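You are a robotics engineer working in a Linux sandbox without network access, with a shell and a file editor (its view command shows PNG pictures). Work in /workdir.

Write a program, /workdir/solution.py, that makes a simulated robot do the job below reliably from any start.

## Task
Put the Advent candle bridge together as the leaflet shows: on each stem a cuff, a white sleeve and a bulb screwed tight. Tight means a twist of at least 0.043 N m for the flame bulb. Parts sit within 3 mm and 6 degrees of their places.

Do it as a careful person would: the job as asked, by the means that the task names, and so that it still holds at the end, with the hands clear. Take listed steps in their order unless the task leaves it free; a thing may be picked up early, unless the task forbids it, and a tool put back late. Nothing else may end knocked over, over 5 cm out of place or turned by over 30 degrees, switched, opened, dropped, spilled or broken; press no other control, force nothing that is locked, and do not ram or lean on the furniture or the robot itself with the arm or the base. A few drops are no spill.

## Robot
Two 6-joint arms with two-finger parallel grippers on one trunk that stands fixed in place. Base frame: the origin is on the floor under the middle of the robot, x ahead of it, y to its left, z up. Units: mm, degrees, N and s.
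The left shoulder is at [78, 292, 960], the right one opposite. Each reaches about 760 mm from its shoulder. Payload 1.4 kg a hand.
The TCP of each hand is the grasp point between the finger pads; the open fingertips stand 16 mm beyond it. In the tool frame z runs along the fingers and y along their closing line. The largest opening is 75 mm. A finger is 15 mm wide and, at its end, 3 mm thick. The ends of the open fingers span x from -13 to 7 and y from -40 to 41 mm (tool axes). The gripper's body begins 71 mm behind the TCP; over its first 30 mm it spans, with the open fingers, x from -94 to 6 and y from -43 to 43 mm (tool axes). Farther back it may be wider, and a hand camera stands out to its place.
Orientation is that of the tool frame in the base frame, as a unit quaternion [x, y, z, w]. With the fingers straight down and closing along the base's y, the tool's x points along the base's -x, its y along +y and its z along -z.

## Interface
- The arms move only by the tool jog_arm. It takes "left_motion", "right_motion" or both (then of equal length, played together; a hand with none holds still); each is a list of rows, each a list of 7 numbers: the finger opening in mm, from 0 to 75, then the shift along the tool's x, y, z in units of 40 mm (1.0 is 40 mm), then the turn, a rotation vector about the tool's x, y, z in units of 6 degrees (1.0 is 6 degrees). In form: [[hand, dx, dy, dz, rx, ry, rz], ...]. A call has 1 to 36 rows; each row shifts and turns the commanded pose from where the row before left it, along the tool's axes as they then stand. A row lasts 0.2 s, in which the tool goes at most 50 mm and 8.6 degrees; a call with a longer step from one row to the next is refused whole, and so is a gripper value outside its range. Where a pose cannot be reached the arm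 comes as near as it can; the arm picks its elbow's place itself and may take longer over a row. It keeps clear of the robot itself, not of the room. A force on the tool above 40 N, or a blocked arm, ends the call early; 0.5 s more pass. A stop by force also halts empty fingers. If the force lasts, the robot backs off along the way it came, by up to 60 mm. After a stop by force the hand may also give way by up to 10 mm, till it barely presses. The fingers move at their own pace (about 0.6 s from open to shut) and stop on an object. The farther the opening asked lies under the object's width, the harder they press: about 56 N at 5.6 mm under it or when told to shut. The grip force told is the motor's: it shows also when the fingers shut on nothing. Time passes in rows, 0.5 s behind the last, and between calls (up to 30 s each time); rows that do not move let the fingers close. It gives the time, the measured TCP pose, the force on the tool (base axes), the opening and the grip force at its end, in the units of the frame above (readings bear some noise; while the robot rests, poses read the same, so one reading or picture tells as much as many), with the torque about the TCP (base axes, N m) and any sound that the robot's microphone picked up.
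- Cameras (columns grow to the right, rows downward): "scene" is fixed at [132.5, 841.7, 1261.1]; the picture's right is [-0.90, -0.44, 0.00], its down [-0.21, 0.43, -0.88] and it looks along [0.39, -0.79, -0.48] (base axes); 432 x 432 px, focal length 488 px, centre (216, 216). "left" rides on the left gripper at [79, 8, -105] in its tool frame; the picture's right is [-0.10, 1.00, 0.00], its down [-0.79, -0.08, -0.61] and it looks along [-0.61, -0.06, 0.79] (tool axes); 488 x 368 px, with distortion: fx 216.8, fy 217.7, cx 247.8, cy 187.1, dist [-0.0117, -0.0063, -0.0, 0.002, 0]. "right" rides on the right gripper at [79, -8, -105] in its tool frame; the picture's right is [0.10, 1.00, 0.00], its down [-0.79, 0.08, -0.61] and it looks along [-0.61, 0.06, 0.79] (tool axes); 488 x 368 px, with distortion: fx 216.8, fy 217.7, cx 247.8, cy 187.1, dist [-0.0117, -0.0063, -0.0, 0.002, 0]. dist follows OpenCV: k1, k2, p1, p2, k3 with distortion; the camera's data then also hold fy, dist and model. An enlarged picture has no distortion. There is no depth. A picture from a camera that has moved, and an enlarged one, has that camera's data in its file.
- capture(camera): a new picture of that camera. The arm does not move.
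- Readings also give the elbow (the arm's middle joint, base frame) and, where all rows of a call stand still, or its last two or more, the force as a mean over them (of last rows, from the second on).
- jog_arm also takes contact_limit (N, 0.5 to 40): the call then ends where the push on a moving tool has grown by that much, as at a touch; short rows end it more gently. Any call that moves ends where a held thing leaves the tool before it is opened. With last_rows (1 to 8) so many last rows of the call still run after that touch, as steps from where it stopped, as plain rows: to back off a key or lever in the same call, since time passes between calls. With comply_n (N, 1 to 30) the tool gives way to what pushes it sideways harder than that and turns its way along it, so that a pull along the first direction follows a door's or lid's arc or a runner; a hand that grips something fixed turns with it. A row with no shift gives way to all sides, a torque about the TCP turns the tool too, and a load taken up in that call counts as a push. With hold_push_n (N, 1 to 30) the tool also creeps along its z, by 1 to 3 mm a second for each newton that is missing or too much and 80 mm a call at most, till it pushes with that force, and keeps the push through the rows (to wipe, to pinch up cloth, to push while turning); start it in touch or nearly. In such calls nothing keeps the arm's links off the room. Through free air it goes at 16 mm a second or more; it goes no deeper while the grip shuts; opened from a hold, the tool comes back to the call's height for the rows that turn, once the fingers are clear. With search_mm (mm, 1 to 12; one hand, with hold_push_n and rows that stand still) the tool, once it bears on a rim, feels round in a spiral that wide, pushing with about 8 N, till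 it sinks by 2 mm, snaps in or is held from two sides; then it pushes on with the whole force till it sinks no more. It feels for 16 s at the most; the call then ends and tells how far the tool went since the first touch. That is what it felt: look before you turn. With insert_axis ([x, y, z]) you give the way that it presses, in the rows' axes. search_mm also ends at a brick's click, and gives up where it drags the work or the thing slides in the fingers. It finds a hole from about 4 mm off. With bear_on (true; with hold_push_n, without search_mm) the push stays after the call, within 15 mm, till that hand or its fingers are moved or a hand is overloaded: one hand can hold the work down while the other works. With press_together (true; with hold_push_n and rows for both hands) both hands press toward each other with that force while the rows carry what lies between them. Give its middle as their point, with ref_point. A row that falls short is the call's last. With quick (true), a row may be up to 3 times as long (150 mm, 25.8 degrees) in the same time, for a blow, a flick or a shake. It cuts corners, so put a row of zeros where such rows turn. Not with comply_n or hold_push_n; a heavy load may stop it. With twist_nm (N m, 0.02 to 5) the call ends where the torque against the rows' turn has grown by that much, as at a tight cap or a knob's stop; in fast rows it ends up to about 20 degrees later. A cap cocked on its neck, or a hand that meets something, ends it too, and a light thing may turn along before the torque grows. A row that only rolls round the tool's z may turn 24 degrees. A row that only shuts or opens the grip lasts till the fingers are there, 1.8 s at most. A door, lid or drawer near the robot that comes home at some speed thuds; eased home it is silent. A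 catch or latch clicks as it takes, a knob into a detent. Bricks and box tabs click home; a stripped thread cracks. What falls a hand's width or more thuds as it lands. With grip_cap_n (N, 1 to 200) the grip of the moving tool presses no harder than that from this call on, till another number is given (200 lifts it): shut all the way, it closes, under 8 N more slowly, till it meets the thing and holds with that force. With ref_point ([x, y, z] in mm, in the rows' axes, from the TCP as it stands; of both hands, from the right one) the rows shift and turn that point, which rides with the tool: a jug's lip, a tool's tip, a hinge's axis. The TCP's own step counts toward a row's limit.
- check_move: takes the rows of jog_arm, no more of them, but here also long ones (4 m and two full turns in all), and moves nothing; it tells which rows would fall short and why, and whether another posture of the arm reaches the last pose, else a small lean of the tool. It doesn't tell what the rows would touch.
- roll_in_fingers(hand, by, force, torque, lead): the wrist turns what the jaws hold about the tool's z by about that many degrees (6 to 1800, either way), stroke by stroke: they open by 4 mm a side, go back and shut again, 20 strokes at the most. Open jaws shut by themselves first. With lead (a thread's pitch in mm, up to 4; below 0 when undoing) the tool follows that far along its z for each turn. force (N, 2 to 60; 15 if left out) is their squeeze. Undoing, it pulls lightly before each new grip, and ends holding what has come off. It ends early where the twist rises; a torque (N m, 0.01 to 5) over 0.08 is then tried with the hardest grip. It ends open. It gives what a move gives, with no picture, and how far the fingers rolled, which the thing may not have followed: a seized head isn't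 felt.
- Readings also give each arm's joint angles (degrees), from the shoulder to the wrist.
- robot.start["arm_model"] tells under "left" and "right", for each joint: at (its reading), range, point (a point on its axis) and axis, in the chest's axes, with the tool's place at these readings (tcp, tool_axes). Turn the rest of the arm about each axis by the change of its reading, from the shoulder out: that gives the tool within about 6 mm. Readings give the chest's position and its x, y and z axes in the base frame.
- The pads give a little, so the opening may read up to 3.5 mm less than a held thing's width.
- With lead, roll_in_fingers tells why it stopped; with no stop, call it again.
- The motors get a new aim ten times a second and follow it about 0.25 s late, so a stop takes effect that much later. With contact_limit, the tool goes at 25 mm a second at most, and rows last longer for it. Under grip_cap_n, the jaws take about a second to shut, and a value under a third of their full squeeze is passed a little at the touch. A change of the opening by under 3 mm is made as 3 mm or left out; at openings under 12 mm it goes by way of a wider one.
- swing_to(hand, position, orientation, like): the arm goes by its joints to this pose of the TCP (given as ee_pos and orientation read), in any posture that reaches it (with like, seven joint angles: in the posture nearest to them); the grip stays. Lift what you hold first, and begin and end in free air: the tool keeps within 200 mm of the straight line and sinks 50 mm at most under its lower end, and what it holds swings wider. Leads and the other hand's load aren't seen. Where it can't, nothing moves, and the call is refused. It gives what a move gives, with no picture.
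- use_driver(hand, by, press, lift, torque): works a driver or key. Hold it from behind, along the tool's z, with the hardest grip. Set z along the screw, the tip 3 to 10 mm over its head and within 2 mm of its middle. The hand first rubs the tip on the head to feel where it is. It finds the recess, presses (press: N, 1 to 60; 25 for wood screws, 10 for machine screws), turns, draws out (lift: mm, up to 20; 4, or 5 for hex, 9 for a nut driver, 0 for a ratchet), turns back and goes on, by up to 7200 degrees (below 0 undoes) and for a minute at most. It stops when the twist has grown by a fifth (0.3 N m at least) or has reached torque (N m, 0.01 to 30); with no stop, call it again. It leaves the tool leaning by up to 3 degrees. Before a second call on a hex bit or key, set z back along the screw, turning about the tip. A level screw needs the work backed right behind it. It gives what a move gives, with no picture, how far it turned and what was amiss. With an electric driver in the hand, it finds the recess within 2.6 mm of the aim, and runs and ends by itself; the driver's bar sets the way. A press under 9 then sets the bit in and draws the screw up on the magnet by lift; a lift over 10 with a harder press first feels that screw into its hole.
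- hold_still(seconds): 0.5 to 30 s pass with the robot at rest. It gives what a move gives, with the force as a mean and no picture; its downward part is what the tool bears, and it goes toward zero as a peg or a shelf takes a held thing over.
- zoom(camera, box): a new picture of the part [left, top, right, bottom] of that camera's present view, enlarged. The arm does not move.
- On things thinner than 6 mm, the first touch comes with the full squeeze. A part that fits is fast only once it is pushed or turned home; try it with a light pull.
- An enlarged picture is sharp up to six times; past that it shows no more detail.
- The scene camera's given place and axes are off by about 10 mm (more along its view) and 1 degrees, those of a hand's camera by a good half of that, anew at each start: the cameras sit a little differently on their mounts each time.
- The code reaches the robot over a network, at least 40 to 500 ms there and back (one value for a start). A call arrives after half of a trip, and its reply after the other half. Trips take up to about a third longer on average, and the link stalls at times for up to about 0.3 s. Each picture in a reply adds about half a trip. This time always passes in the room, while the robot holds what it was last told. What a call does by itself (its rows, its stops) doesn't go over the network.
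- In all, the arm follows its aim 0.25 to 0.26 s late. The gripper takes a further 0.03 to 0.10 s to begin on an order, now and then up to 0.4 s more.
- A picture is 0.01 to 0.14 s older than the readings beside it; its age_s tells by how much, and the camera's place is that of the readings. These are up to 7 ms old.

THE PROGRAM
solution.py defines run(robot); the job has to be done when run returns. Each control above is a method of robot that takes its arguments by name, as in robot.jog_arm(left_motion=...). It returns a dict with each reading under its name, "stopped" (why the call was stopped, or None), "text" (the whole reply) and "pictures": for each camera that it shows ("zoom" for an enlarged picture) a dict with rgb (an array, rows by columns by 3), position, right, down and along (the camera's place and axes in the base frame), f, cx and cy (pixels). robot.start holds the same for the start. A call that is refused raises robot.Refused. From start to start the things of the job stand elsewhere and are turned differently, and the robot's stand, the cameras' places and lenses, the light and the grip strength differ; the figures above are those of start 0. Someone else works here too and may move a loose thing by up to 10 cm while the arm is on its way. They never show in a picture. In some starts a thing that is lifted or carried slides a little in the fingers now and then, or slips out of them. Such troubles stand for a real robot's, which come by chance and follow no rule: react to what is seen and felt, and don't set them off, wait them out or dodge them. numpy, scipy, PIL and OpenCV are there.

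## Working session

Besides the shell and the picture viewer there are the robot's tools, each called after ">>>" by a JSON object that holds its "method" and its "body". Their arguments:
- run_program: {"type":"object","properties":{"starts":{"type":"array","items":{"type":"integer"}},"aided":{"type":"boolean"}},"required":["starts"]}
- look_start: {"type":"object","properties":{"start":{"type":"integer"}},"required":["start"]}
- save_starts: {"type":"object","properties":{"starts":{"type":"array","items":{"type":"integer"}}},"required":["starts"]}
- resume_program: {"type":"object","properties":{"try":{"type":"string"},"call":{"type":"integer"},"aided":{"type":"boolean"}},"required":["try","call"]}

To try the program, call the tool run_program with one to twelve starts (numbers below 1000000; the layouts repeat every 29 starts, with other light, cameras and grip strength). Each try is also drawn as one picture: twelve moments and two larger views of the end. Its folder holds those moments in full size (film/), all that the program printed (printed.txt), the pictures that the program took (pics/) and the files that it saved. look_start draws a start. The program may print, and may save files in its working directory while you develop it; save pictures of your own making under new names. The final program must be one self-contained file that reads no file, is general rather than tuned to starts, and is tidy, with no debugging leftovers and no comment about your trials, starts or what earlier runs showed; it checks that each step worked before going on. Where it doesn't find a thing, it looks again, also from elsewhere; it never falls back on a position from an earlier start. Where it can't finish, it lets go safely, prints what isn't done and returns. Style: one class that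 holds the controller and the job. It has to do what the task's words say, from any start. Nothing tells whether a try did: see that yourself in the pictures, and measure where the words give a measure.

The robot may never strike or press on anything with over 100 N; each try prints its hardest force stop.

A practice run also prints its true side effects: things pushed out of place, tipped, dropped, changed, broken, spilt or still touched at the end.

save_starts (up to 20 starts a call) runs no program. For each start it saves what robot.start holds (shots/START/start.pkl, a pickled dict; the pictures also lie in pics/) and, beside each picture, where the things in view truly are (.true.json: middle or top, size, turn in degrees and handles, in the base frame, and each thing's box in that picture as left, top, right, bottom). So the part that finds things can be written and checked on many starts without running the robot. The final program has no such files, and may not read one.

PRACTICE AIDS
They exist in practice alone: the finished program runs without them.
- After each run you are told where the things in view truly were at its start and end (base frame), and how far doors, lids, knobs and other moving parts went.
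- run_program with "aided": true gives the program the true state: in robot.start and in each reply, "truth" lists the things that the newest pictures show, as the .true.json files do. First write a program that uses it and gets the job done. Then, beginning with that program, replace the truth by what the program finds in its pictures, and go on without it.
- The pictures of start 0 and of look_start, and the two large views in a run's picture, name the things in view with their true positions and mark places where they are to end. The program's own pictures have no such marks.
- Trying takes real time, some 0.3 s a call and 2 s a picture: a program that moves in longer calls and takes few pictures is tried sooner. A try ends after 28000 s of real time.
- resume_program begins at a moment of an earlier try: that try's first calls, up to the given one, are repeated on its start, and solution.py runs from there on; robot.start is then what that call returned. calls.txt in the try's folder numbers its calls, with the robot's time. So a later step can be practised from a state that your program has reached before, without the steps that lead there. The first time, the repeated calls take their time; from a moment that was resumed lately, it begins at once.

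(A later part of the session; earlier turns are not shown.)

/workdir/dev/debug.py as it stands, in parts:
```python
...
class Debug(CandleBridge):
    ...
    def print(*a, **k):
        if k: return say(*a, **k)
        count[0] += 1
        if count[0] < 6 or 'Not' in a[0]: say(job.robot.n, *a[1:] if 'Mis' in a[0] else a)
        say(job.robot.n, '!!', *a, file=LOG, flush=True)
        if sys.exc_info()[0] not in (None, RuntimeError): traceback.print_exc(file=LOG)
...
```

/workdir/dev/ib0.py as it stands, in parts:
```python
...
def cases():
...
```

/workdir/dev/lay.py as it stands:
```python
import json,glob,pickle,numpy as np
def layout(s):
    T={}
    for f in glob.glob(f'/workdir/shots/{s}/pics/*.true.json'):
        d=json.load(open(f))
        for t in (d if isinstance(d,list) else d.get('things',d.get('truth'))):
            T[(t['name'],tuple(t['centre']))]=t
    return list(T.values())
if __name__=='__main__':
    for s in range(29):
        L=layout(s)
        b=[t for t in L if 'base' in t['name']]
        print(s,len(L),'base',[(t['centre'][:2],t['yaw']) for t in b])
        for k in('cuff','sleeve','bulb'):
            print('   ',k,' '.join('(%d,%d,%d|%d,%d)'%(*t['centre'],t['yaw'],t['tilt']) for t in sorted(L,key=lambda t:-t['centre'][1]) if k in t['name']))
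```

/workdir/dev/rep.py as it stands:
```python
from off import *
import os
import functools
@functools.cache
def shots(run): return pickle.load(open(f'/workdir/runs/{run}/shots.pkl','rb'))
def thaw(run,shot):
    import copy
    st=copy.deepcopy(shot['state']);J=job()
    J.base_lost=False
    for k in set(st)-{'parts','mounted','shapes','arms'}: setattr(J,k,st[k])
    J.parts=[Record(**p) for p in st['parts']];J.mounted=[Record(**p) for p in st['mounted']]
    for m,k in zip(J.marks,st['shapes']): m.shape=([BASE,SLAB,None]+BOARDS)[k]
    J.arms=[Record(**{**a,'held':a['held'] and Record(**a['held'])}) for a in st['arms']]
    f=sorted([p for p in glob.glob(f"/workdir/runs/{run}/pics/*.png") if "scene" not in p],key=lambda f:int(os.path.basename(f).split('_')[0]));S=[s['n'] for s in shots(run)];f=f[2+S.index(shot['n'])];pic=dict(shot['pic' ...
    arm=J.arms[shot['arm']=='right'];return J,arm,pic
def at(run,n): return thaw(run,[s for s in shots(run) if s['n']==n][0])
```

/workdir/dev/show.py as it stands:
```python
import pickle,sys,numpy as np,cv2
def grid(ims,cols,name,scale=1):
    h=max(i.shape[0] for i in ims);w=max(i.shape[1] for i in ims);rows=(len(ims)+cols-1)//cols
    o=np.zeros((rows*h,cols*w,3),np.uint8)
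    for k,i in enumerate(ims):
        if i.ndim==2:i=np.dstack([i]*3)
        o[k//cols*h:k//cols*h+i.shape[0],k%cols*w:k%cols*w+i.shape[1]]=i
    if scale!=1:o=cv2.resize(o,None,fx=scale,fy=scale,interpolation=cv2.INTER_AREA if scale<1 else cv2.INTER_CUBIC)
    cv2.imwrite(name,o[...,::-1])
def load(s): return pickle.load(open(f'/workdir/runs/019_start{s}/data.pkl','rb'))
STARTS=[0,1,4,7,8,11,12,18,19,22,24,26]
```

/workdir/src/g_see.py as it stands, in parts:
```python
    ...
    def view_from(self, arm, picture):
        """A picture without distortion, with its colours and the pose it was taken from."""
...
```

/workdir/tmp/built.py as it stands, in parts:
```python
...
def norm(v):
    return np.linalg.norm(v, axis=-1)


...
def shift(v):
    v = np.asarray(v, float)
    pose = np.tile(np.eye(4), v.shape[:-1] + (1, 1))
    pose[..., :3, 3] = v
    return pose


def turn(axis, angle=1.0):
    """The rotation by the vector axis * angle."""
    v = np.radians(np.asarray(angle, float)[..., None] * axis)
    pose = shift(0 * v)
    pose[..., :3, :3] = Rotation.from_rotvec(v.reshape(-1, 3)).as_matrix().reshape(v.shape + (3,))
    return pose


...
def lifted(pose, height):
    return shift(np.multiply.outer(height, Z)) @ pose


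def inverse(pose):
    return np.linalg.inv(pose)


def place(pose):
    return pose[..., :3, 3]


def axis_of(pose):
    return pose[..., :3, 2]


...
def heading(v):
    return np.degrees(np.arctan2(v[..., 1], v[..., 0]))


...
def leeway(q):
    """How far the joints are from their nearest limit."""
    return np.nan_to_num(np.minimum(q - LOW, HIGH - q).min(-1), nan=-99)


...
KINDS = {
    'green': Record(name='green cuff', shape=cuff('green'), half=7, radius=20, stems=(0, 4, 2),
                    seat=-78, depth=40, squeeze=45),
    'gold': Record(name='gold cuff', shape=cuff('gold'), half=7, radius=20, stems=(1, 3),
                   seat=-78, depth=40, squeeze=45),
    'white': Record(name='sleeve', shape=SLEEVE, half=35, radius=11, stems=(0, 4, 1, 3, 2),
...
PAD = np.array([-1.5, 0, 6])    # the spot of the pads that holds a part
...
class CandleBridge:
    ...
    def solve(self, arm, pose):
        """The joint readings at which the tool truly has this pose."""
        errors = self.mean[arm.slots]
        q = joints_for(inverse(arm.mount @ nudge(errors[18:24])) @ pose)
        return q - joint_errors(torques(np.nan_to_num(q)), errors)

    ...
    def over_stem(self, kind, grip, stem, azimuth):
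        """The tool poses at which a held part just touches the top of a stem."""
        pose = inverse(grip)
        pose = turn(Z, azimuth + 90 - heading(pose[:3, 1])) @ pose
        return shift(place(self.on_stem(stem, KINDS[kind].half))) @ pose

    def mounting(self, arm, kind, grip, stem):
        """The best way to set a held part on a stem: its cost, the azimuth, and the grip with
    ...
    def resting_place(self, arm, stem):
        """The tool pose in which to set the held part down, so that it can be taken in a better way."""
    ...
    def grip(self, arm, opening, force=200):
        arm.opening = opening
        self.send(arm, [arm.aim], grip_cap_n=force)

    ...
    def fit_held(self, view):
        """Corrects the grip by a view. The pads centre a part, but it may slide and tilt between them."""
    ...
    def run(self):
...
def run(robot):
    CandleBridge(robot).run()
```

```bash
cd /workdir && export OMP_NUM_THREADS=1 && grep -n "" runs/027_start65/log.txt | awk -F: '$2+0>=380 && $2+0<=420' | cut -c1-220 | head -40; cat dev/off.py | head -40; cat > dev/t8.py <<'E'
from rep import *
J,arm,pic=at('027_start65',401)
h=arm.held
print(arm.name,h.kind,h.grip.round(2),h.taken.round(2),J.task,J.mean[60:])
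w=J.mounting(arm,h.kind,h.grip,2);print(w.cost,w.azimuth)
for d in (-6,-3,0,3,6):
  for l in (-6,-3,0,3):
    g=shift(PAD)@turn(Y,l)@shift(-PAD)@h.grip@shift(d*Z)
    w=J.mounting(arm,h.kind,g,2);print(d,l,round(w.cost,1),w.azimuth,end=' | ')
  print()
print(J.resting_place(arm,2))
print([(p.kind,place(p.pose).round()) for p in J.parts])
E
cd dev && python t8.py
```

```text
136:381     look 0 0.0 0 stray [0. 0. 0.] base [ 437.1 -194.7   72.6]
137:381   SEEN white 3 merit 1.16 h -21.4 true [ -0.1   0.7 -36. ] t180
138:387     look 1 0.83 687 stray [-0.2  0.1  0.4] base [ 437.3 -194.5   72.4]
139:387   SEEN white 3 merit 1.69 h -36.6 true [ -0.1   0.7 -36. ] t180
140:387   choose 2 1.7 left white [598.2 128.  783.6] slope 0 head -13 az -10 lean 49 open 35 
141:393     look 1 0.79 89 stray [0.3 0.3 0.3] base [ 437.3 -194.5   72.4]
142:394   choose 2 2.4 left white [596.1 127.2 783.6] slope 0 head 176 az -9 lean 49 open 35 
143:400     look 1 0.86 79 stray [ 0.1 -0.4  0.1] base [ 437.3 -194.5   72.4]
144:401     held 0.53 [14.2 -0.4 11.6] lean 47.3 side 0.5 taken [12.9 -0.5 14.1] 49.4 o 21.6
145:401 SET DOWN
146:401 !! Mishap: there is no room to set a part down
147:401 RECOVER
148:402   missing [0, 0, 0, 0] False
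149:402 SET DOWN
150:402 !! Mishap: there is no room to set a part down
151:402 RECOVER
152:403   missing [0, 0, 0, 0] False
153:403 SET DOWN
154:403 !! Mishap: there is no room to set a part down
155:403 RECOVER
156:404   missing [0, 0, 0, 0] False
157:404 SET DOWN
158:404 !! Mishap: there is no room to set a part down
159:404 RECOVER
160:405   missing [0, 0, 0, 0] False
161:405 SET DOWN
162:405 !! Mishap: there is no room to set a part down
163:405 RECOVER
164:406   missing [0, 0, 0, 0] False
165:406 SET DOWN
166:406 !! Mishap: there is no room to set a part down
167:406 RECOVER
168:407   missing [0, 0, 0, 0] False
169:407 SET DOWN
170:407 !! Mishap: there is no room to set a part down
171:407 RECOVER
172:408   missing [0, 0, 0, 0] False
173:408 SET DOWN
174:408 !! Mishap: there is no room to set a part down
175:408 RECOVER
import sys,glob,pickle,time,types
sys.path.insert(0,'/workdir/dev')
from show import *
from lay import layout
src=''.join(open(f).read() for f in sorted(glob.glob('/workdir/src/*.py')))
import os
if open('/workdir/tmp/built.py').read()!=src: open(f'/workdir/tmp/b{os.getpid()}','w').write(src);os.replace(f'/workdir/tmp/b{os.getpid()}','/workdir/tmp/built.py')
sys.path.insert(0,'/workdir/tmp')
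from built import *
np.set_printoptions(precision=2,suppress=True,linewidth=200,legacy="1.25")
cv2.setNumThreads(1)
def job():
    return CandleBridge(types.SimpleNamespace(start={'left_opening':75,'right_opening':75}))
def mkview(J,d):
    arm=J.arms[d['h']=='right'];J.joints=lambda a:np.degrees(d['q']);J.reply={d['h']+'_opening':d['opening']};v=J.view_from(arm,d['pic']);del J.joints;return v
def draw(view,edges,scale=1,crop=None):
    a=cv2.resize((255*(view.rgb/255.)**.8).astype(np.uint8),None,fx=scale,fy=scale,interpolation=cv2.INTER_CUBIC)
    for e in edges:
        for u,s in zip(e.pixels,e.rim): cv2.circle(a,tuple(np.round((u+.5)*scale-.5).astype(int).tolist()),0 if scale<3 else 1,(0,255,255) if s else(255,0,255),-1)
    return a
def boot(s,say=False):
    J=job();D=load(s);V=[mkview(J,d) for d in D if d['tag']=='view'];t=time.time()
    for d in D:
        if d['tag']=='fingers' and d['opening']>70: v=mkview(J,d);J.locate(v,[],True);print('f',round(share_found(v.edges),2),end=' ')
    order=sorted(V,key=lambda v:-v.colours['red'].sum())
    for v in order:
        if J.find_base(v): break
    for v in order:
        if v.colours['red'].sum()>3000: J.locate(v)
    for v in V:
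        if not v.located: J.settle_view(v,np.zeros(6))
    J.find_boards([v for v in V if v.located])
    for k in range(2):
        for v in order: J.locate(v)
        if k==0: J.find_boards([v for v in V if v.located]);J.tell_boards([v for v in V if v.located])
    print(s,[[i for i,b in enumerate(BOARDS) if b is m.shape] for m in J.marks[1:]],min(round(share_found(v.edges),2) for v in V if v.located),sum(v.located for v in V),round(time.time()-t,1))
    J.views=V;return J,D
def restore(s):
    J=job();J.views=[];J.mean,J.information,sh,cams=pickle.load(open(f'/workdir/tmp/cal{s}.pkl','rb'));J.base.shape=BASE;J.base_lost=False
    for m,k in zip(J.marks[1:],sh): m.shape=BOARDS[k]
left white [[ 0.65 -0.08 -0.76 12.89]
 [-0.11 -0.99  0.   -0.48]
 [-0.75  0.08 -0.65 14.06]
 [ 0.    0.    0.    1.  ]] [[ 0.65 -0.08 -0.76 12.89]
 [-0.11 -0.99  0.   -0.48]
 [-0.75  0.08 -0.65 14.06]
 [ 0.    0.    0.    1.  ]] ('white', 2) [ 437.32 -194.54   72.44  460.81 -493.02   -6.32  467.55  111.03   -0.49]
1.2910908899174507 -54.0
-6 -6 inf -180.0 | -6 -3 inf -180.0 | -6 0 1.9 -54.0 | -6 3 0.7 -54.0 | 
-3 -6 inf -180.0 | -3 -3 inf -180.0 | -3 0 1.5 -54.0 | -3 3 0.7 -54.0 | 
0 -6 inf -180.0 | 0 -3 inf -180.0 | 0 0 1.3 -54.0 | 0 3 0.7 -54.0 | 
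3 -6 inf -180.0 | 3 -3 inf -180.0 | 3 0 1.1 -54.0 | 3 3 0.9 -54.0 | 
6 -6 inf -180.0 | 6 -3 inf -180.0 | 6 0 1.2 -54.0 | 6 3 1.1 -54.0 | 
[[ -0.13  -0.98  -0.11 380.86]
 [ -0.75   0.18  -0.64 168.73]
 [  0.65  -0.    -0.76 761.31]
 [  0.     0.     0.     1.  ]]
[('bulb', array([ 525., -492.,  756.])), ('bulb', array([ 298., -422.,  748.])), ('bulb', array([327., 175., 756.])), ('bulb', array([574., 209., 757.])), ('bulb', array([635.,  88., 748.]))]
```

```bash
cd /workdir/dev && export OMP_NUM_THREADS=1 && cat > t8.py <<'E'
from rep import *
J,arm,pic=at('027_start65',401)
h=arm.held
v=J.view_from(arm,pic);J.fit_held(v)
print(arm.name,h.kind,h.grip.round(2),J.task)
w=J.mounting(arm,h.kind,h.grip,2);print(w.cost,w.azimuth)
az=np.arange(-180.,180,6);size=KINDS['white']
for end in [h.grip,h.grip@turn(Y,180)]:
    poses=lifted(J.over_stem('white',end,2,az),-40)
    for l in (0,40,90):
        q=J.solve(arm,lifted(poses,l));print(l,az[leeway(q)>0],leeway(q)[leeway(q)>0], q[az==-54])
print(J.resting_place(arm,2))
import inspect
upright = inverse(h.grip)
upright = turn(Z, 90 - heading(upright[:3, 1])) @ upright
for a in (0,180,90,-90): print(a,axis_of(turn(Y, a) @ upright))
E
python t8.py
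```

```text
left white [[-0.68  0.01 -0.73 14.22]
 [ 0.    1.    0.01 -0.37]
 [ 0.73  0.01 -0.68 11.59]
 [ 0.    0.    0.    1.  ]] ('white', 2)
inf -180.0
0 [-84. -78. -72. -66. -60. -54. -48. -42. -36. -30. -24. -18.] [11.61 18.96 23.66 26.7  28.47 29.14 28.75 27.28 24.6  20.41 13.97  2.29] [[-51.8   53.06  53.14  27.28  -1.14  -1.36]]
40 [-78. -72. -66. -60. -54. -48. -42. -36. -30.] [ 3.57 11.69 16.08 18.48 19.36 18.85 16.89 13.12  6.4 ] [[-51.72  53.43  43.36  36.7   -1.2   -1.42]]
90 [] [] [[-51.62    nan    nan    nan  -1.26  -1.49]]
0 [] [] [[-52.82    nan    nan    nan   2.58  -0.98]]
40 [] [] [[-52.76    nan    nan    nan   2.62  -0.94]]
90 [] [] [[-52.68    nan    nan    nan   2.68  -0.89]]
None
0 [ 0.73  0.01 -0.68]
180 [-0.73  0.01  0.68]
90 [-0.68  0.01 -0.73]
-90 [0.68 0.01 0.73]
```

```bash
cd /workdir/dev && export OMP_NUM_THREADS=1 && python ib0.py | cut -c1-200
```

```text
168
top 0 clean in 95 said 85 miss mean [ 0.19  0.06 -1.22] sd [1.69 0.32 1.28] max side 1.3 tool [-0.43 -0.04 -5.07] [1.35 0.64 0.66]
   6_start14 694 71 False  q 0.69 tool [ 1.7  0.7 -1.9] miss [1.7 0.7 1.4] true [ 6.  1. 26.] 7
   6_start14 704 72 False  q 0.72 tool [ 0.8  0.1 -4. ] miss [-1.   0.7  1.3] true [ 3.  1. 26.] 7
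   6_start14 712 71 False  q 0.77 tool [ 2.1 -0.2 -2. ] miss [ 0.6 -0.4  2.1] true [ 7.  0. 26.] 1
   6_start14 724 72 False  q 0.67 tool [ 1.4  0.7 -2.4] miss [1.3 1.1 1.4] true [ 6.  1. 26.] 6
   6_start14 737 72 False  q 0.71 tool [ 1.6  0.4 -3.1] miss [-1.4  0.8  0.9] true [ 3.  1. 26.] 9
   6_start14 746 74 False  q 0.63 tool [ 2.3 -0.4 -3.5] miss [ 6.2 -0.6  0.1] true [12. -0. 25.] 6
   6_start15 545 55 False  q 0.55 tool [ 2.4 -1.1 -3.4] miss [-1.1  0.   0.9] true [ 2.  1. 24.] 7
   6_start17 710 58 False  q 0.57 tool [-1.7  1.3 -5.3] miss [ 0.8 -0.  -1.6] true [ 1. -0. 23.] 0
   6_start17 735 56 True  q 0.73 tool [-4.7 -1.8 -3.4] miss [0.4 1.  1.7] true [ 2.  1. 25.] 3
   6_start19 530 46 True  q 0.46 tool [-0.8 -0.9 -3.8] miss [ 0.3 -0.4  0.2] true [-1. -0. 23.] 6
   6_start22 422 75 False  q 0.68 tool [ 1.5  0.3 -3.5] miss [-1.6  0.3  0.1] true [-2. -1. 24.] 7
   6_start22 430 76 True  q 0.69 tool [ 2.   0.5 -6.2] miss [-1.   0.  -0.9] true [ 0. -1. 25.] 6
   6_start4 701 57 False  q 0.47 tool [ 1.7  0.1 -1.8] miss [ 4.7 -1.   2.2] true [ 1. -1. 25.] 2
   7_start23 506 86 True  q 0.6 tool [-0.6 -1.1 -3.2] miss [ 1.7 -1.   0.6] true [-0. -2. 25.] 2
   7_start24 498 72 True FELL q 0.46 tool [ 0.6  0.2 -5.1] miss [1.2 1.4 1.4] true [-0.  2. 25.] 3
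   7_start24 545 58 False  q 0.6 tool [ 1.4 -0.  -2.3] miss [5.2 0.  1.4] true [ 3. -2. 26.] 4
   7_start27 509 66 False  q 0.58 tool [-0.1  0.3 -2.7] miss [ 0.2 -0.1  1.4] true [ 2.  0. 25.] 2
   7_start27 688 77 False  q 0.61 tool [ 0.4  0.1 -5.7] miss [ 2.2  0.1 -3.4] true [ 0. -0. 23.] 0
   7_start27 697 73 False  q 0.53 tool [ 0.9 -0.9 -2.4] miss [-1.1 -0.7  1. ] true [-1.  0. 25.] 2
   7_start28 435 77 True FELL q 0.69 tool [ 1.  -0.7 -5.6] miss [ 1.4 -0.6 -2.2] true [ 4.  1. 25.] 5
   7_start28 479 75 False  q 0.49 tool [-0.3 -0.3 -6.5] miss [ 1.2 -0.4 -2.6] true [ 1.  0. 23.] 0
   7_start28 661 72 False  q 0.49 tool [-0.2  1.  -2.6] miss [0.6 3.2 2.6] true [-2.  2. 26.] 3
   7_start28 757 56 False  q 0.55 tool [ 2.6 -0.5 -2.2] miss [-3.8 -1.8  3. ] true [-1. -2. 26.] 3
   7_start28 768 55 True FELL q 0.55 tool [ 0.6 -0.9 -3.5] miss [-0.4 -1.6  2.1] true [ 1. -4. 26.] 4
   7_start28 822 58 False  q 0.62 tool [ 4.3 -1.6 -1.1] miss [ 6.2 -1.7  2.1] true [ 6. -1. 26.] 2
   7_start58 440 67 False  q 0.57 tool [ 1.7 -0.8 -4.4] miss [ 0.9  0.7 -0.1] true [-0.  0. 24.] 2
   7_start58 451 57 False  q 0.6 tool [ 2.1  0.4 -1.1] miss [ 0.5 -0.2  2.1] true [ 1. -0. 26.] 7
   7_start60 611 84 False  q 0.66 tool [ 1.3  0.1 -5.1] miss [ 1.6  0.1 -3. ] true [ 0. -1. 23.] 0
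   7_start60 720 71 False  q 0.76 tool [ 0.8 -0.2 -2.9] miss [1.4 0.  1. ] true [ 7. -1. 26.] 6
   7_start60 728 71 False  q 0.78 tool [ 2.4 -0.4 -2.8] miss [ 0.8 -0.5  1.1] true [ 6. -1. 26.] 6
   7_start60 737 72 False  q 0.67 tool [ 2.2  0.7 -2.8] miss [4.3 1.2 0.5] true [10.  0. 26.] 7
   7_start60 748 72 False  q 0.68 tool [ 2.1 -1.3 -2.9] miss [ 1.7 -1.2  0.4] true [ 7. -2. 26.] 7
   7_start60 760 70 False  q 0.76 tool [ 2.1 -1.6 -2.7] miss [-1.7 -1.4  0.9] true [ 3. -2. 26.] 7
   7_start60 770 72 False  q 0.65 tool [ 1.4  0.1 -4. ] miss [ 6.  -0.1 -0.3] true [11. -1. 25.] 7
   7_start60 891 61 False  q 0.67 tool [ 0.4  0.1 -5.4] miss [-0.2  0.1 -5. ] true [ 0.  0. 23.] 0
   7_start68 547 81 False  q 0.47 tool [ 2.  -0.2 -4.5] miss [ 4.2 -0.7 -2.2] true [-0. -1. 23.] 0
   7_start68 743 89 False  q 0.61 tool [ 1.3  0.6 -4. ] miss [ 0.6  1.3 -4. ] true [-1. -0. 23.] 1
   7_start68 752 92 False  q 0.64 tool [-0.5  0.2 -2. ] miss [-2.6  0.3  3.2] true [-5.  0. 26.] 2
   7_start68 762 90 False  q 0.64 tool [ 0.6  0.4 -2.3] miss [ 1.3  0.8 -2.9] true [ 3.  0. 25.] 2
   7_start68 775 91 False  q 0.66 tool [-0.4  0.2 -5.7] miss [-1.1 -0.1 -5.3] true [ 1.  0. 23.] 0
   7_start68 784 93 False  q 0.5 tool [ 0.6  2.1 -1.2] miss [-5.   2.2  2.6] true [-3.  2. 26.] 2
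   7_start68 796 84 False  q 0.61 tool [-2.4 -0.2 -4.5] miss [-0.2  0.4 -4.8] true [-0. -0. 23.] 0
   7_start76 430 72 True  q 0.58 tool [ 0.3 -0.3 -5.6] miss [ 1.3 -0.1 -0.2] true [-1. -0. 23.] 6
   7_start84 530 94 False  q 0.63 tool [ 0.5 -0.3 -3.1] miss [-1.  -0.9  1.2] true [-0.  0. 25.] 3
   7_start84 540 92 False  q 0.67 tool [ 0.8  0.  -5.4] miss [ 0.2  0.1 -3.8] true [-0.  0. 23.] 0
top 1 clean in 29 said 25 miss mean [1.08 0.1  1.4 ] sd [1.44 0.32 1.7 ] max side 1.2 tool [ 0.56  0.04 -2.79] [1.3  0.94 1.93]
   6_start12 614 -65 False  q 0.65 tool [ 2.2  1.4 -1.6] miss [ 4.6 -0.5  2.3] true [-0. -0. 23.] 0
   6_start17 613 -54 False  q 0.49 tool [ 1.8 -0.1 -0.9] miss [4.7 0.3 4.1] true [ 2. -0. 23.] 7
   6_start17 624 -57 False  q 0.45 tool [-1.8  1.9  5.3] miss [0.8 1.5 6.9] true [-5.  2. 26.] 2
   6_start17 634 -53 False  q 0.64 tool [-0.4  0.5 -1.6] miss [3.7 0.3 4.9] true [ 1. -0. 23.] 0
   6_start17 647 -50 False  q 0.6 tool [-1.3  2.2  2.1] miss [-4.7  2.8  8.6] true [-5.  3. 26.] 6
   6_start17 657 -53 False  q 0.53 tool [-3.5 -0.7 -1.4] miss [-12.7  -0.8  -2.3] true [-14.  -1.  17.] 4
   6_start17 667 -54 False  q 0.64 tool [-2.6  0.1 -1.1] miss [3.8 0.4 4.9] true [-0. -0. 23.] 0
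   7_start58 726 -56 False  q 0.64 tool [1.9 1.6 2.6] miss [5.8 1.2 7.1] true [-0. -0. 23.] 0
   7_start58 739 -51 False  q 0.52 tool [-2.1  2.6  5.3] miss [-8.8  1.5  9.3] true [-11.   1.  26.] 5
   7_start58 749 -53 False  q 0.56 tool [-2.   2.1  6.1] miss [-6.8  0.7  7.7] true [-7.  1. 25.] 7
   7_start58 756 -49 False  q 0.54 tool [-1.4  2.3  3.8] miss [-6.7  1.4  9.1] true [-7.  1. 25.] 9
   7_start58 766 -54 False  q 0.58 tool [-2.9  3.7 -0.9] miss [-12.4   3.3  -2.2] true [-15.   2.  17.] 6
   7_start58 778 -57 False  q 0.5 tool [-0.6  2.5  7.4] miss [ 4.1  3.2 11.7] true [-5.  2. 26.] 6
```

```bash
cd /workdir/dev && export OMP_NUM_THREADS=1 && cat > ib1.py <<'E'
from ib0 import *
C=list(cases())
for c in C: R=turn(Z,-c.az)[:3,:3];c.m=R@c.miss;c.t=R@c.true;c.tl=R@c.tool
G=[c for c in C if c.lean>=0]
good=lambda c: c.true[2]<=24 and norm(c.true[:2])<3
for side,up,sunk in product((1.1,1.4),(-0.3,0,0.3),(3.6,4,4.3)):
    f=lambda c: abs(c.m[1])<side and c.m[2]<up and -c.tl[2]>sunk and abs(c.m[0])<5
    print(side,up,sunk,'FP',[(c.run[2:],c.n,c.fell) for c in G if f(c) and not good(c)],'FN',sum(good(c) and not f(c) for c in G),'of',sum(map(good,G)))
print('was FP',sum(c.said and not good(c) for c in G),'FN',sum(not c.said and good(c) for c in G))
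print(sorted(round(c.m[2],1) for c in G if good(c))[-20:])
print(sorted(round(c.tl[2],1) for c in G if good(c))[-20:])
E
python ib1.py; grep -n -B12 -A8 "^435   INSERT" ../runs/027_start28/log.txt | cut -c1-200
```

```text
1.1 -0.3 3.6 FP [('6_start22', 430, False), ('7_start28', 435, True)] FN 19 of 100
1.1 -0.3 4 FP [('6_start22', 430, False), ('7_start28', 435, True)] FN 21 of 100
1.1 -0.3 4.3 FP [('6_start22', 430, False), ('7_start28', 435, True)] FN 24 of 100
1.1 0 3.6 FP [('6_start22', 430, False), ('7_start28', 435, True)] FN 17 of 100
1.1 0 4 FP [('6_start22', 430, False), ('7_start28', 435, True)] FN 19 of 100
1.1 0 4.3 FP [('6_start22', 430, False), ('7_start28', 435, True)] FN 22 of 100
1.1 0.3 3.6 FP [('6_start22', 430, False), ('7_start28', 435, True)] FN 15 of 100
1.1 0.3 4 FP [('6_start22', 430, False), ('7_start28', 435, True)] FN 18 of 100
1.1 0.3 4.3 FP [('6_start22', 430, False), ('7_start28', 435, True)] FN 21 of 100
1.4 -0.3 3.6 FP [('6_start22', 430, False), ('7_start28', 435, True)] FN 18 of 100
1.4 -0.3 4 FP [('6_start22', 430, False), ('7_start28', 435, True)] FN 21 of 100
1.4 -0.3 4.3 FP [('6_start22', 430, False), ('7_start28', 435, True)] FN 24 of 100
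1.4 0 3.6 FP [('6_start22', 430, False), ('7_start28', 435, True)] FN 16 of 100
1.4 0 4 FP [('6_start22', 430, False), ('7_start28', 435, True)] FN 19 of 100
1.4 0 4.3 FP [('6_start22', 430, False), ('7_start28', 435, True)] FN 22 of 100
1.4 0.3 3.6 FP [('6_start22', 430, False), ('7_start28', 435, True)] FN 14 of 100
1.4 0.3 4 FP [('6_start22', 430, False), ('7_start28', 435, True)] FN 18 of 100
1.4 0.3 4.3 FP [('6_start22', 430, False), ('7_start28', 435, True)] FN 21 of 100
was FP 6 FN 13
[-0.7, -0.7, -0.6, -0.6, -0.2, -0.1, 0.1, 0.2, 0.2, 0.6, 0.7, 0.9, 0.9, 1.0, 1.0, 1.5, 1.7, 1.8, 1.8, 2.8]
[-4.5, -4.5, -4.5, -4.4, -4.4, -4.4, -4.4, -4.4, -4.3, -4.2, -4.1, -4.1, -4.0, -3.9, -3.8, -3.7, -3.5, -3.4, -3.2, -2.7]
149-407   choose 0 1.8 left bulb [425.5 369.7 756.3] slope 94 head -42 az -42 lean -15 open 28 
150-412     look 1 0.86 324 stray [-0.1  0.5 -1. ] base [420.3  26.9 -71.4]
151-413   choose 0 1.8 left bulb [425.6 369.6 756.7] slope 93 head -42 az -42 lean -15 open 28 
152-420     look 1 0.89 324 stray [-0.8 -0.2 -0.7] base [420.3  27.1 -71.4]
153-421     held 0.49 [-8.1  0.6  6.4] lean 79.3 side 0.4 taken [-8.3 -0.6  7.2] 78.8 o 16.2
154-421 MOUNT bulb 0 left az -66.0 lean 79 cost 0.9
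155-425     look 1 0.91 141 stray [-0.6  0.4 -0. ] base [420.4  27.1 -71.4]
156-426     held 0.63 [-6.7 -2.1  6.7] lean 79.5 side 0.5 taken [-8.3 -0.6  7.2] 78.8 o 16.2
157-428     look 1 0.96 186 stray [-1.1  0.3  0.2] base [420.3  27.1 -71.5]
158-429     held 0.77 [-7.7 -0.3  7.4] lean 79.3 side 0.2 taken [-8.3 -0.6  7.2] 78.8 o 16.2
159-434     look 1 0.92 178 stray [-0.4 -0.2  0.4] base [421.7  27.7 -70.6]
160-435     held 0.69 [-7.5  0.1  7.7] lean 77.4 side 2.8 taken [-8.3 -0.6  7.2] 78.8 o 16.0
161:435   INSERT bulb lean 77 True tool [-0.2 -1.2 -5.6] miss [ 0.  -1.5 -2.2] across 2.7 along 0.6 true [ 2.4 -3.5 25. ] t5 Fz 1.6
162-437 SOUND heard: thud
163-439     look 1 0.65 147 stray [-0.5 -0.4  0.6] base [422.   28.4 -70.5]
164-439   SEEN bulb 0 merit 0.74 h 16.3 true [  59.4   25.5 -108. ] t96
165-443     look 1 0.86 660 stray [-0.2  1.2  0.7] base [422.   28.3 -70.3]
166-443   SEEN bulb 0 merit 0.51 h 16.6 true [  59.4   25.5 -108. ] t96
167-446     look 1 0.85 481 stray [-0.3  0.6  1.4] base [422.   28.2 -70.1]
168-446   SEEN bulb 0 merit 0.58 h 16.4 true [  59.4   25.5 -108. ] t96
169-446 !! Mishap: the bulb is not on its stem
```

```bash
cd /workdir/dev && export OMP_NUM_THREADS=1 && cat ov.py; cat >> ib1.py <<'E'
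for c in G:
    if good(c) and (c.m[2]>0.3 or c.m[2]<-3.5): print(c.run,c.n,c.lean,c.q,c.m.round(1),c.tl.round(1),c.true,c.tilt)
E
python ib1.py | tail -18; cat ../src/c_vision.py
```

```text
from rep import *
def held_crop(run,n,size=330,edges=True):
    J,arm,pic=at(run,n);v=J.view_from(arm,pic);h=arm.held
    zoomed='dist' not in pic
    if h:
        J.fit_held(v);body=KINDS[h.kind].shape;E=[visible_edges(v,[(body,inverse(v.camera)@v.tool@h.grip)]+J.in_the_way(v,but=body),0)];c=project(v,place(inverse(v.camera)@v.tool@h.grip))
    else: E=[];c=project(v,place(inverse(v.camera)@v.tool))
    half=int(45*v.f/140);s=size/(2*half)
    M=np.array([[s,0,size/2-s*c[0]],[0,s,size/2-s*c[1]]])
    a=cv2.warpAffine((255*(v.rgb/255.)**.8).astype(np.uint8),M,(size,size),flags=cv2.INTER_CUBIC)
    if edges:
        for e in E:
            for u in e.pixels: cv2.circle(a,tuple((M@[*u,1]).round().astype(int).tolist()),1,(0,255,255),-1)
    cv2.putText(a,f'{run[4:]} {n} q{h.quality if h else 0:.2f}',(3,14),0,.5,(255,0,0),1)
    return a
if __name__=='__main__':
    A=sys.argv[1:];ims=[]
    for t in A:
        run,ns=t.split(':')
        for n in ns.split(','): ims.append(held_crop(run,int(n)))
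    grid(ims,4,'/workdir/tmp/o.png')
[-0.7, -0.7, -0.6, -0.6, -0.2, -0.1, 0.1, 0.2, 0.2, 0.6, 0.7, 0.9, 0.9, 1.0, 1.0, 1.5, 1.7, 1.8, 1.8, 2.8]
[-4.5, -4.5, -4.5, -4.4, -4.4, -4.4, -4.4, -4.4, -4.3, -4.2, -4.1, -4.1, -4.0, -3.9, -3.8, -3.7, -3.5, -3.4, -3.2, -2.7]
026_start11 833 71 0.52 [ 2.3 -0.3  1.8] [-2.2 -0.3 -4.7] [ 0.  0. 23.] 0
026_start15 545 55 0.55 [-1.1  0.   0.9] [ 2.4 -1.1 -3.4] [ 1.7  1.1 24. ] 7
026_start17 822 74 0.51 [1.9 0.1 0.9] [ 1.1  0.1 -4.2] [-1.2  0.6 23. ] 0
026_start20 672 81 0.5 [ 4.7 -0.2  1.5] [ 1.4 -0.8 -4.4] [-1.2 -0.4 23. ] 0
026_start20 785 58 0.63 [4.1 0.5 0.6] [ 0.8  0.3 -4.4] [ 0.  0. 23.] 0
027_start23 708 62 0.58 [2.4 0.2 1.8] [ 1.5  0.5 -5.4] [-0.7 -0.6 23. ] 0
027_start24 727 88 0.56 [ 1.7 -0.2  1. ] [-1.1  0.8 -6.4] [ 0.8  0.9 23. ] 0
027_start27 708 76 0.54 [1.  0.5 1. ] [-2.8 -0.3 -5.5] [-0.  -0.1 23. ] 0
027_start27 821 74 0.5 [1.8 0.5 1.7] [-0.3  0.5 -4.5] [ 0.  0. 23.] 0
027_start60 891 61 0.67 [-0.2  0.1 -5. ] [ 0.4  0.1 -5.4] [ 0.  0. 23.] 0
027_start68 743 89 0.61 [ 0.6  1.3 -4. ] [ 1.3  0.6 -4. ] [-1.2  0.  23. ] 1
027_start68 775 91 0.66 [-1.1 -0.1 -5.3] [-0.4  0.2 -5.7] [ 0.8  0.  23. ] 0
027_start68 796 84 0.61 [-0.2  0.4 -4.8] [-2.4 -0.2 -4.5] [-0.2  0.  23. ] 0
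027_start84 540 92 0.67 [ 0.2  0.1 -3.8] [ 0.8  0.  -5.4] [-0.4  0.3 23. ] 0
027_start84 553 86 0.67 [3.1 0.  0.7] [-0.6  0.  -3.2] [-0.4 -0.7 23. ] 0
027_start84 664 73 0.44 [4.6 0.1 2.8] [ 1.5 -0.  -4.7] [ 0.2 -0.5 23. ] 0
# ------------------------------------------------------------------ pictures

def project(view, points):
    """The pixels of points that are given in the camera's frame."""
    return view.f * points[..., :2] / np.maximum(points[..., 2:], 1) + view.centre


def sample(image, pixels, border=cv2.BORDER_REPLICATE):
    pixels = np.clip(pixels, -999, 9999).astype(np.float32)
    return cv2.remap(image, pixels[..., 0], pixels[..., 1], cv2.INTER_LINEAR, borderMode=border)


def ramp(value, zero, one):
    return np.clip((value - zero) / (one - zero), 0, 1)


def cover(view, bodies, grow=0):
    """The mask of the pixels that the bodies (shape, pose in the camera's frame) take up."""
    mask = np.zeros(view.rgb.shape[:2], np.uint8)
    for body, pose in bodies:
        for solid in body.solids:
            corners = carry(pose, solid.corners)
            if corners[:, 2].max() > 10:
                pixels = np.clip(project(view, corners), -4000, 4000).round().astype(np.int32)
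                cv2.fillConvexPoly(mask, cv2.convexHull(pixels), 1)
    return cv2.dilate(mask, np.ones((2 * grow + 1,) * 2, np.uint8)) > 0


def crosses(solid, eye, points, beyond=1.0):
    """Which of the sight lines from the eye to the points pass through the solid."""
    rays = points - eye
    hit = norm(np.cross(unit(rays), solid.centre - eye)) < solid.radius
    height = solid.planes[:, :3] @ eye + solid.planes[:, 3] + 0.05
    rate = rays[hit] @ solid.planes[:, :3].T
    reached = -height / np.where(rate == 0, 1e-12, rate)
    hit[hit] = np.where(rate < 0, reached, 0).max(1) < np.where(rate < 0, beyond, reached).min(1)
    return hit


def visible_edges(view, bodies, index, outer=False):
    """The edge samples of one of the bodies that show in the view; outer: its main colour's outline."""
    body, pose = bodies[index]
    eye = inverse(pose)[:, 3]
    one, two = body.one @ eye > 0, body.two @ eye > 0
    crease = one & two & ((body.one * body.two)[:, :3].sum(1) < 0.8)
    colour = body.solids[0].colour
    seen = np.flatnonzero((one != two) & (body.colours == colour) if outer else (one != two) | crease)
    pixels = project(view, carry(pose, body.points[seen]))
    seen = seen[((pixels > 3) & (pixels < np.array(view.rgb.shape[1::-1]) - 4)).all(1)]
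    outward = unit((body.one + body.two)[seen, :3])
    clear = np.ones(len(seen), bool)
    for k, (other, other_pose) in enumerate(bodies):
        into = inverse(other_pose)
        points = carry(into @ pose, body.points[seen] + 0.15 * outward)
        for n, solid in enumerate(other.solids):
            if solid.colour != 'hole':
                hit = crosses(solid, place(into), points, 9.0 if outer and k == index else 1.0)
                clear &= ~hit | ((k == index) & (body.owner[seen] == n))
    seen, outward = seen[clear], outward[clear]
    points = body.points[seen]
    pixels = project(view, carry(pose, points))
    tangent = project(view, carry(pose, points + 0.1 * body.tangents[seen])) - pixels
    normals = unit(tangent) @ [[0, 1], [-1, 0]]
    normals *= np.sign(((project(view, carry(pose, points + 0.1 * outward)) - pixels) * normals).sum(1))[:, None]
    weights = np.minimum(norm(tangent) * 10 * body.lengths[seen] / 4, 1) * np.where(crease[seen], 0.4, 1)
    return Record(points=points, pixels=pixels, normals=normals, weights=weights, rim=~crease[seen],
                  amount=weights @ ~crease[seen], found=0.0, swell=0.0, colour=colour)


def find_edges(image, pixels, normals, reach):
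    """Offsets and strengths of the three clearest edges along each normal.

    In a colour picture any edge counts, in a map of one colour only that colour's end."""
    steps = np.arange(-reach - 2, reach + 2.01, 0.5)
    line = pixels[:, None] + steps[:, None] * normals[:, None]
    aside = (normals @ [[0, 1], [-1, 0]])[:, None]
    profile = sum(sample(image, line + k * aside) for k in (-1, 0, 1)) / 3
    blur = 1.6 if image.ndim == 3 else 2 + reach / 5
    change = gaussian_filter1d(profile, blur, axis=1, order=1, mode='nearest') * blur
    change = norm(change) if image.ndim == 3 else -100 * change
    before, at, after = change[:, 3:-5], change[:, 4:-4], change[:, 5:-3]
    peaks = np.where((at > before) & (at >= after), np.maximum(at, 0), 0)
    best = np.arange(len(pixels))[:, None], np.argsort(-peaks, axis=1)[:, :3]
    bend = np.minimum(before[best] - 2 * at[best] + after[best], -1e-6)
    offsets = steps[4:-4][best[1]] + np.clip((before[best] - after[best]) / bend / 4, -0.5, 0.5)
    return offsets, peaks[best] / (peaks[best] + 10)


def fit(scenes, x, mean, information, use_colour=True):
    """Adjusts the numbers x, within their prior, till the bodies match their pictures.

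    scenes(stack of x) lists (view, [(shape, stack of poses in the camera's frame)], wanted),
    where wanted tells which bodies to match; the others only hide things. The search begins
    as wide as the prior asks for, by colour, and narrows to the sharp edges. Gives x, what
    the pictures add to its information, and the edges of each wanted body."""
    reach, doubt = np.inf, np.linalg.inv(information)
    while True:
        by_colour = use_colour and 6 < reach < np.inf
        edges = []
        for view, stacks, wanted in scenes(x + 0.01 * np.eye(len(x) + 1, len(x), -1)):
            bodies = [(body, np.reshape(stack, (-1, 4, 4))[0]) for body, stack in stacks]
            for index in wanted:
                edge = visible_edges(view, bodies, index, by_colour)
                moved = project(view, carry(stacks[index][1][1:], edge.points)) - edge.pixels
                edge.slopes = (moved * edge.normals).sum(2).T / 0.01
                edge.image = view.colours[edge.colour] if by_colour else view.rgb
                edges.append(edge)
        seen = [edge for edge in edges if len(edge.points)]
        if not seen:
            return x, 0 * information, edges
        if reach == np.inf:
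            slopes = np.vstack([edge.slopes for edge in seen])
            reach = np.clip(2.5 * np.sqrt(np.percentile((slopes @ doubt * slopes).sum(1), 80)), 3.5, 36)
            continue
        for edge in seen:
            edge.offsets, edge.strengths = find_edges(edge.image, edge.pixels, edge.normals, round(reach))
        step = 0 * x
        for spread in np.array([0.6, 0.45, 0.3, 0.25]) * reach:
            terms = [weigh(edge, step, spread, reach) for edge in seen]
            gained = sum(square for square, _ in terms)
            step = np.linalg.solve(information + gained, information @ (mean - x) + sum(pull for _, pull in terms))
        x = x + step
        if reach == 2:
            return x, gained, edges
        reach = max(2, 0.65 * reach)


def weigh(edge, step, spread, reach):
    """One body's terms of the normal equations. Edges count the more, the nearer they lie to
    where the step puts them; blur may have swollen or shrunk the whole outline a little."""
    miss = edge.offsets - (edge.slopes @ step + edge.swell * edge.rim)[:, None]
    votes = edge.strengths * np.exp(-0.5 * (miss / spread) ** 2)
    votes *= (edge.weights * 0.3 / spread ** 2 / (votes.sum(1) + 0.15))[:, None]
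    slopes = np.column_stack([edge.slopes, edge.rim])
    square, pull = slopes.T * votes.sum(1) @ slopes, slopes.T @ (votes * edge.offsets).sum(1)
    stiffness = square[-1, -1] + 1 / 0.4 ** 2
    give = square[-1, :-1] / stiffness
    edge.swell = pull[-1] / stiffness - give @ step
    edge.found = edge.weights @ (edge.rim & ((abs(miss) < 0.5 * reach) & (edge.strengths > 0.2)).any(1))
    return square[:-1, :-1] - np.outer(square[-1, :-1], give), pull[:-1] - give * pull[-1]


def share_found(edges):
    """The part of the bodies' outlines that the pictures bear out."""
    return sum(edge.found for edge in edges) / (sum(edge.amount for edge in edges) + 1)


def sharpness(view, edge):
    """How strong the picture's edges are right on a body's outline: over 0.5 where it fits."""
    if not len(edge.points):
        return 0
    offsets, strengths = find_edges(view.rgb, edge.pixels, edge.normals, 2)
    return edge.weights * edge.rim @ (strengths * (abs(offsets - edge.swell) < 1.2)).max(1) / (edge.amount + 1)


def merit(scenes, edges):
    """How well the pictures bear out the first body of each scene, by its edges and by its colour
    just inside and outside its outline: about 2 if it is there, under 1 if not."""
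    contrast, amount = 0, 3
    for view, stacks, _ in scenes:
        bodies = [(body, np.reshape(stack, (-1, 4, 4))[0]) for body, stack in stacks]
        edge = visible_edges(view, bodies, 0, outer=True)
        if len(edge.points):
            step = max(2 * view.f / bodies[0][1][2, 3], 2) * edge.normals[:, None]
            tints = sample(view.colours[edge.colour], edge.pixels[:, None] + step * [[-1], [-2], [1.2]])
            contrast, amount = contrast + edge.weights @ tints @ [0.5, 0.5, -1], amount + edge.weights.sum()
    return 1.5 * share_found(edges) + contrast / amount


def colour_maps(rgb):
    """How much each pixel looks like each of the materials, from 0 to 1."""
    r, g, b = np.moveaxis(np.log(cv2.GaussianBlur(rgb, (0, 0), 0.8) + 8), -1, 0)
    finger = ramp(np.maximum(r, g), 4.7, 4.2)
    reddish, bluish, light = r - g + 0.05, b - g + 0.27, g - 5.0
    # The table, or else the wood, shows the cast and the exposure of this picture.
    table = (abs(reddish) < 0.11) & (abs(bluish) < 0.2) & (light > -0.6)
    wood = (abs(reddish - 0.32) < 0.12) & (abs(bluish + 0.2) < 0.3) & (light > -0.6)
    for sure, usual in ((table, (0, 0, 0)), (wood, (0.32, -0.2, -0.06))):
        if sure.mean() > 0.04:
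            reddish, bluish, light = (tint - np.median(tint[sure]) + value
                                      for tint, value in zip((reddish, bluish, light), usual))
            break
    warm = reddish + 0.25 * bluish
    if wood.mean() > 0.02:
        warm = warm * 0.26 / np.clip(np.median(warm[wood]), 0.2, 0.32)
    red = ramp(reddish + 0.55 * bluish, 0.35, 0.5) * ramp(r, 3.4, 3.8)
    tinted = np.maximum(ramp(warm, 0.04, 0.08), ramp(r, 5.46, 5.52))    # glare cuts the red off first
    pale = tinted * ramp(warm, 0.25, 0.2) * ramp(bluish, -0.02, -0.14) * ramp(light, -0.6, -0.3)
    return {'finger': finger, 'red': red,
            'table': ramp(reddish + 0.1 * bluish, 0.1, 0.06) * ramp(reddish, -0.2, -0.12) * ramp(light, -1.4, -1),
            'wood': ramp(reddish, 0.15, 0.23) * (1 - red) * ramp(light, -1, -0.6),
            'green': ramp(reddish + 0.1 * bluish, -0.09, -0.2) * ramp(light, -1.8, -1.4),
            'gold': ramp(bluish - 0.9 * np.minimum(light, 0), -0.35, -0.6) * ramp(reddish, 0.1, 0.2) * (1 - red),
            'white': tinted * ramp(warm, 0.29, 0.24) * ramp(bluish - 0.5 * np.minimum(light, 0), -0.1, 0.02),
            'bulb': cv2.morphologyEx(pale, cv2.MORPH_OPEN, cv2.getStructuringElement(cv2.MORPH_ELLIPSE, (5, 5))),
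            'hole': ramp(light, -0.5, -1.0)}


# ------------------------------------------------------------------ top views

CELL = 2.0
WORKTOP = (200, 800, -740, 740)


def ground(area, height=TABLE):
    """The points of a level grid over the area (x from, x to, y from, y to)."""
    xs, ys = np.meshgrid(np.arange(area[0], area[1], CELL), np.arange(area[2], area[3], CELL), indexing='ij')
    return np.stack([xs, ys, 0 * xs + height], -1)


def from_above(views, colour, points):
    """The evidence (-1 to 1) for a colour at a grid of points; 0 where no view shows them."""
    total, weight = 0, 0
    for view in views:
        seen = carry(inverse(view.camera), points).astype(np.float32)
        pixels = project(view, seen)
        trust = sample(view.free, pixels, cv2.BORDER_CONSTANT) * np.minimum(300 / norm(seen), 1.5) ** 3
        total, weight = total + trust * (2 * sample(view.colours[colour], pixels) - 1), weight + trust
    return (total / (weight + 0.02)).astype(np.float32)


def match(views, points, template, count):
    """The spots of a grid that suit a template best, as (score, point, turn).

    A layer of the template is (colour, height, weight, inside), inside(x, y) being its form."""
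    tops = {layer[:2]: None for layer in template.layers}
    tops = {(colour, height): from_above(views, colour, points + height * Z) for colour, height in tops}
    offsets = ground((-template.size, template.size + 1) * 2)
    scores, turns = np.full(points.shape[:2], -9.0), np.zeros(points.shape[:2])
    for angle in template.turns:
        x, y, _ = np.moveaxis(carry(turn(Z, -angle), offsets), -1, 0)
        score = sum(cv2.filter2D(tops[colour, height], -1, weight * inside(x, y) / inside(x, y).sum(),
                                 borderType=cv2.BORDER_CONSTANT)
                    for colour, height, weight, inside in template.layers)
        turns[score > scores] = angle
        scores = np.maximum(scores, score)
    found = []
    for _ in range(count):
        best = np.unravel_index(scores.argmax(), scores.shape)
        found.append((scores[best], points[best], turns[best]))
        scores[norm(points - points[best]) < template.apart] = -9
    return found


def oblong(length, width):
    return lambda x, y: (abs(x) <= length / 2) & (abs(y) <= width / 2)


def ring(inner, outer):
    return lambda x, y: (np.hypot(x, y) >= inner) & (np.hypot(x, y) <= outer)


def flame(more):
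    return lambda x, y: (x > -16 - more) & (abs(y) <= np.minimum(8, (30 - x) / 3.4) + more) & (x < 26 + more)


def without(whole, hole):
    return lambda x, y: whole(x, y) & ~hole(x, y)


BASE_TEMPLATE = Record(size=170, apart=100, turns=range(0, 180, 6), layers=[
    ('red', 8, 0.4, oblong(320, 76)), ('red', 28, 0.3, oblong(310, 58)),
    ('red', 48, 0.2, oblong(186, 58)), ('red', 68, 0.1, oblong(62, 58))])
BOARD_TEMPLATE = Record(size=200, apart=220, turns=range(-90, 90, 4), layers=[
    ('wood', 8, 0.5, without(oblong(280, 210), oblong(240, 170))),
    ('table', 4, 0.5, without(oblong(312, 242), oblong(280, 210)))])
# The ways in which parts rest: the slope of their axis, and how far that may be off.
PART_TEMPLATES = [
    Record(kind=colour, slope=0, sway=14, size=30, apart=30, turns=[0], layers=[
        (colour, 11, 0.65, ring(10, 19)), (colour, 11, -0.35, ring(24, 30))]) for colour in ('green', 'gold')
] + [
    Record(kind='white', slope=0, sway=1, size=22, apart=18, turns=[0], layers=[
        ('hole', 70, 0.35, ring(0, 6)), ('white', 70, 0.25, ring(0, 10)), ('white', 55, 0.1, ring(0, 8)),
        ('hole', 70, -0.15, ring(10, 16)), ('white', 70, -0.15, ring(15, 22))]),
    Record(kind='white', slope=90, sway=10, size=46, apart=20, turns=range(0, 180, 10), layers=[
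        ('white', 13, 0.55, oblong(64, 16)), ('white', 13, -0.45, without(oblong(86, 38), oblong(74, 26)))]),
    Record(kind='bulb', slope=94, sway=7, size=36, apart=16, turns=range(0, 360, 12), layers=[
        ('bulb', 8, 0.6, flame(-1)), ('bulb', 8, -0.4, without(flame(7), flame(2)))]),
]
```

```bash
cd /workdir/dev && export OMP_NUM_THREADS=1 && python ov.py 026_start11:833 026_start20:672 027_start23:708 027_start84:664 027_start60:891 027_start68:775,796 027_start28:435,768 027_start24:498 026_start14:746 027_start60:770
```

```text
(no output)
```

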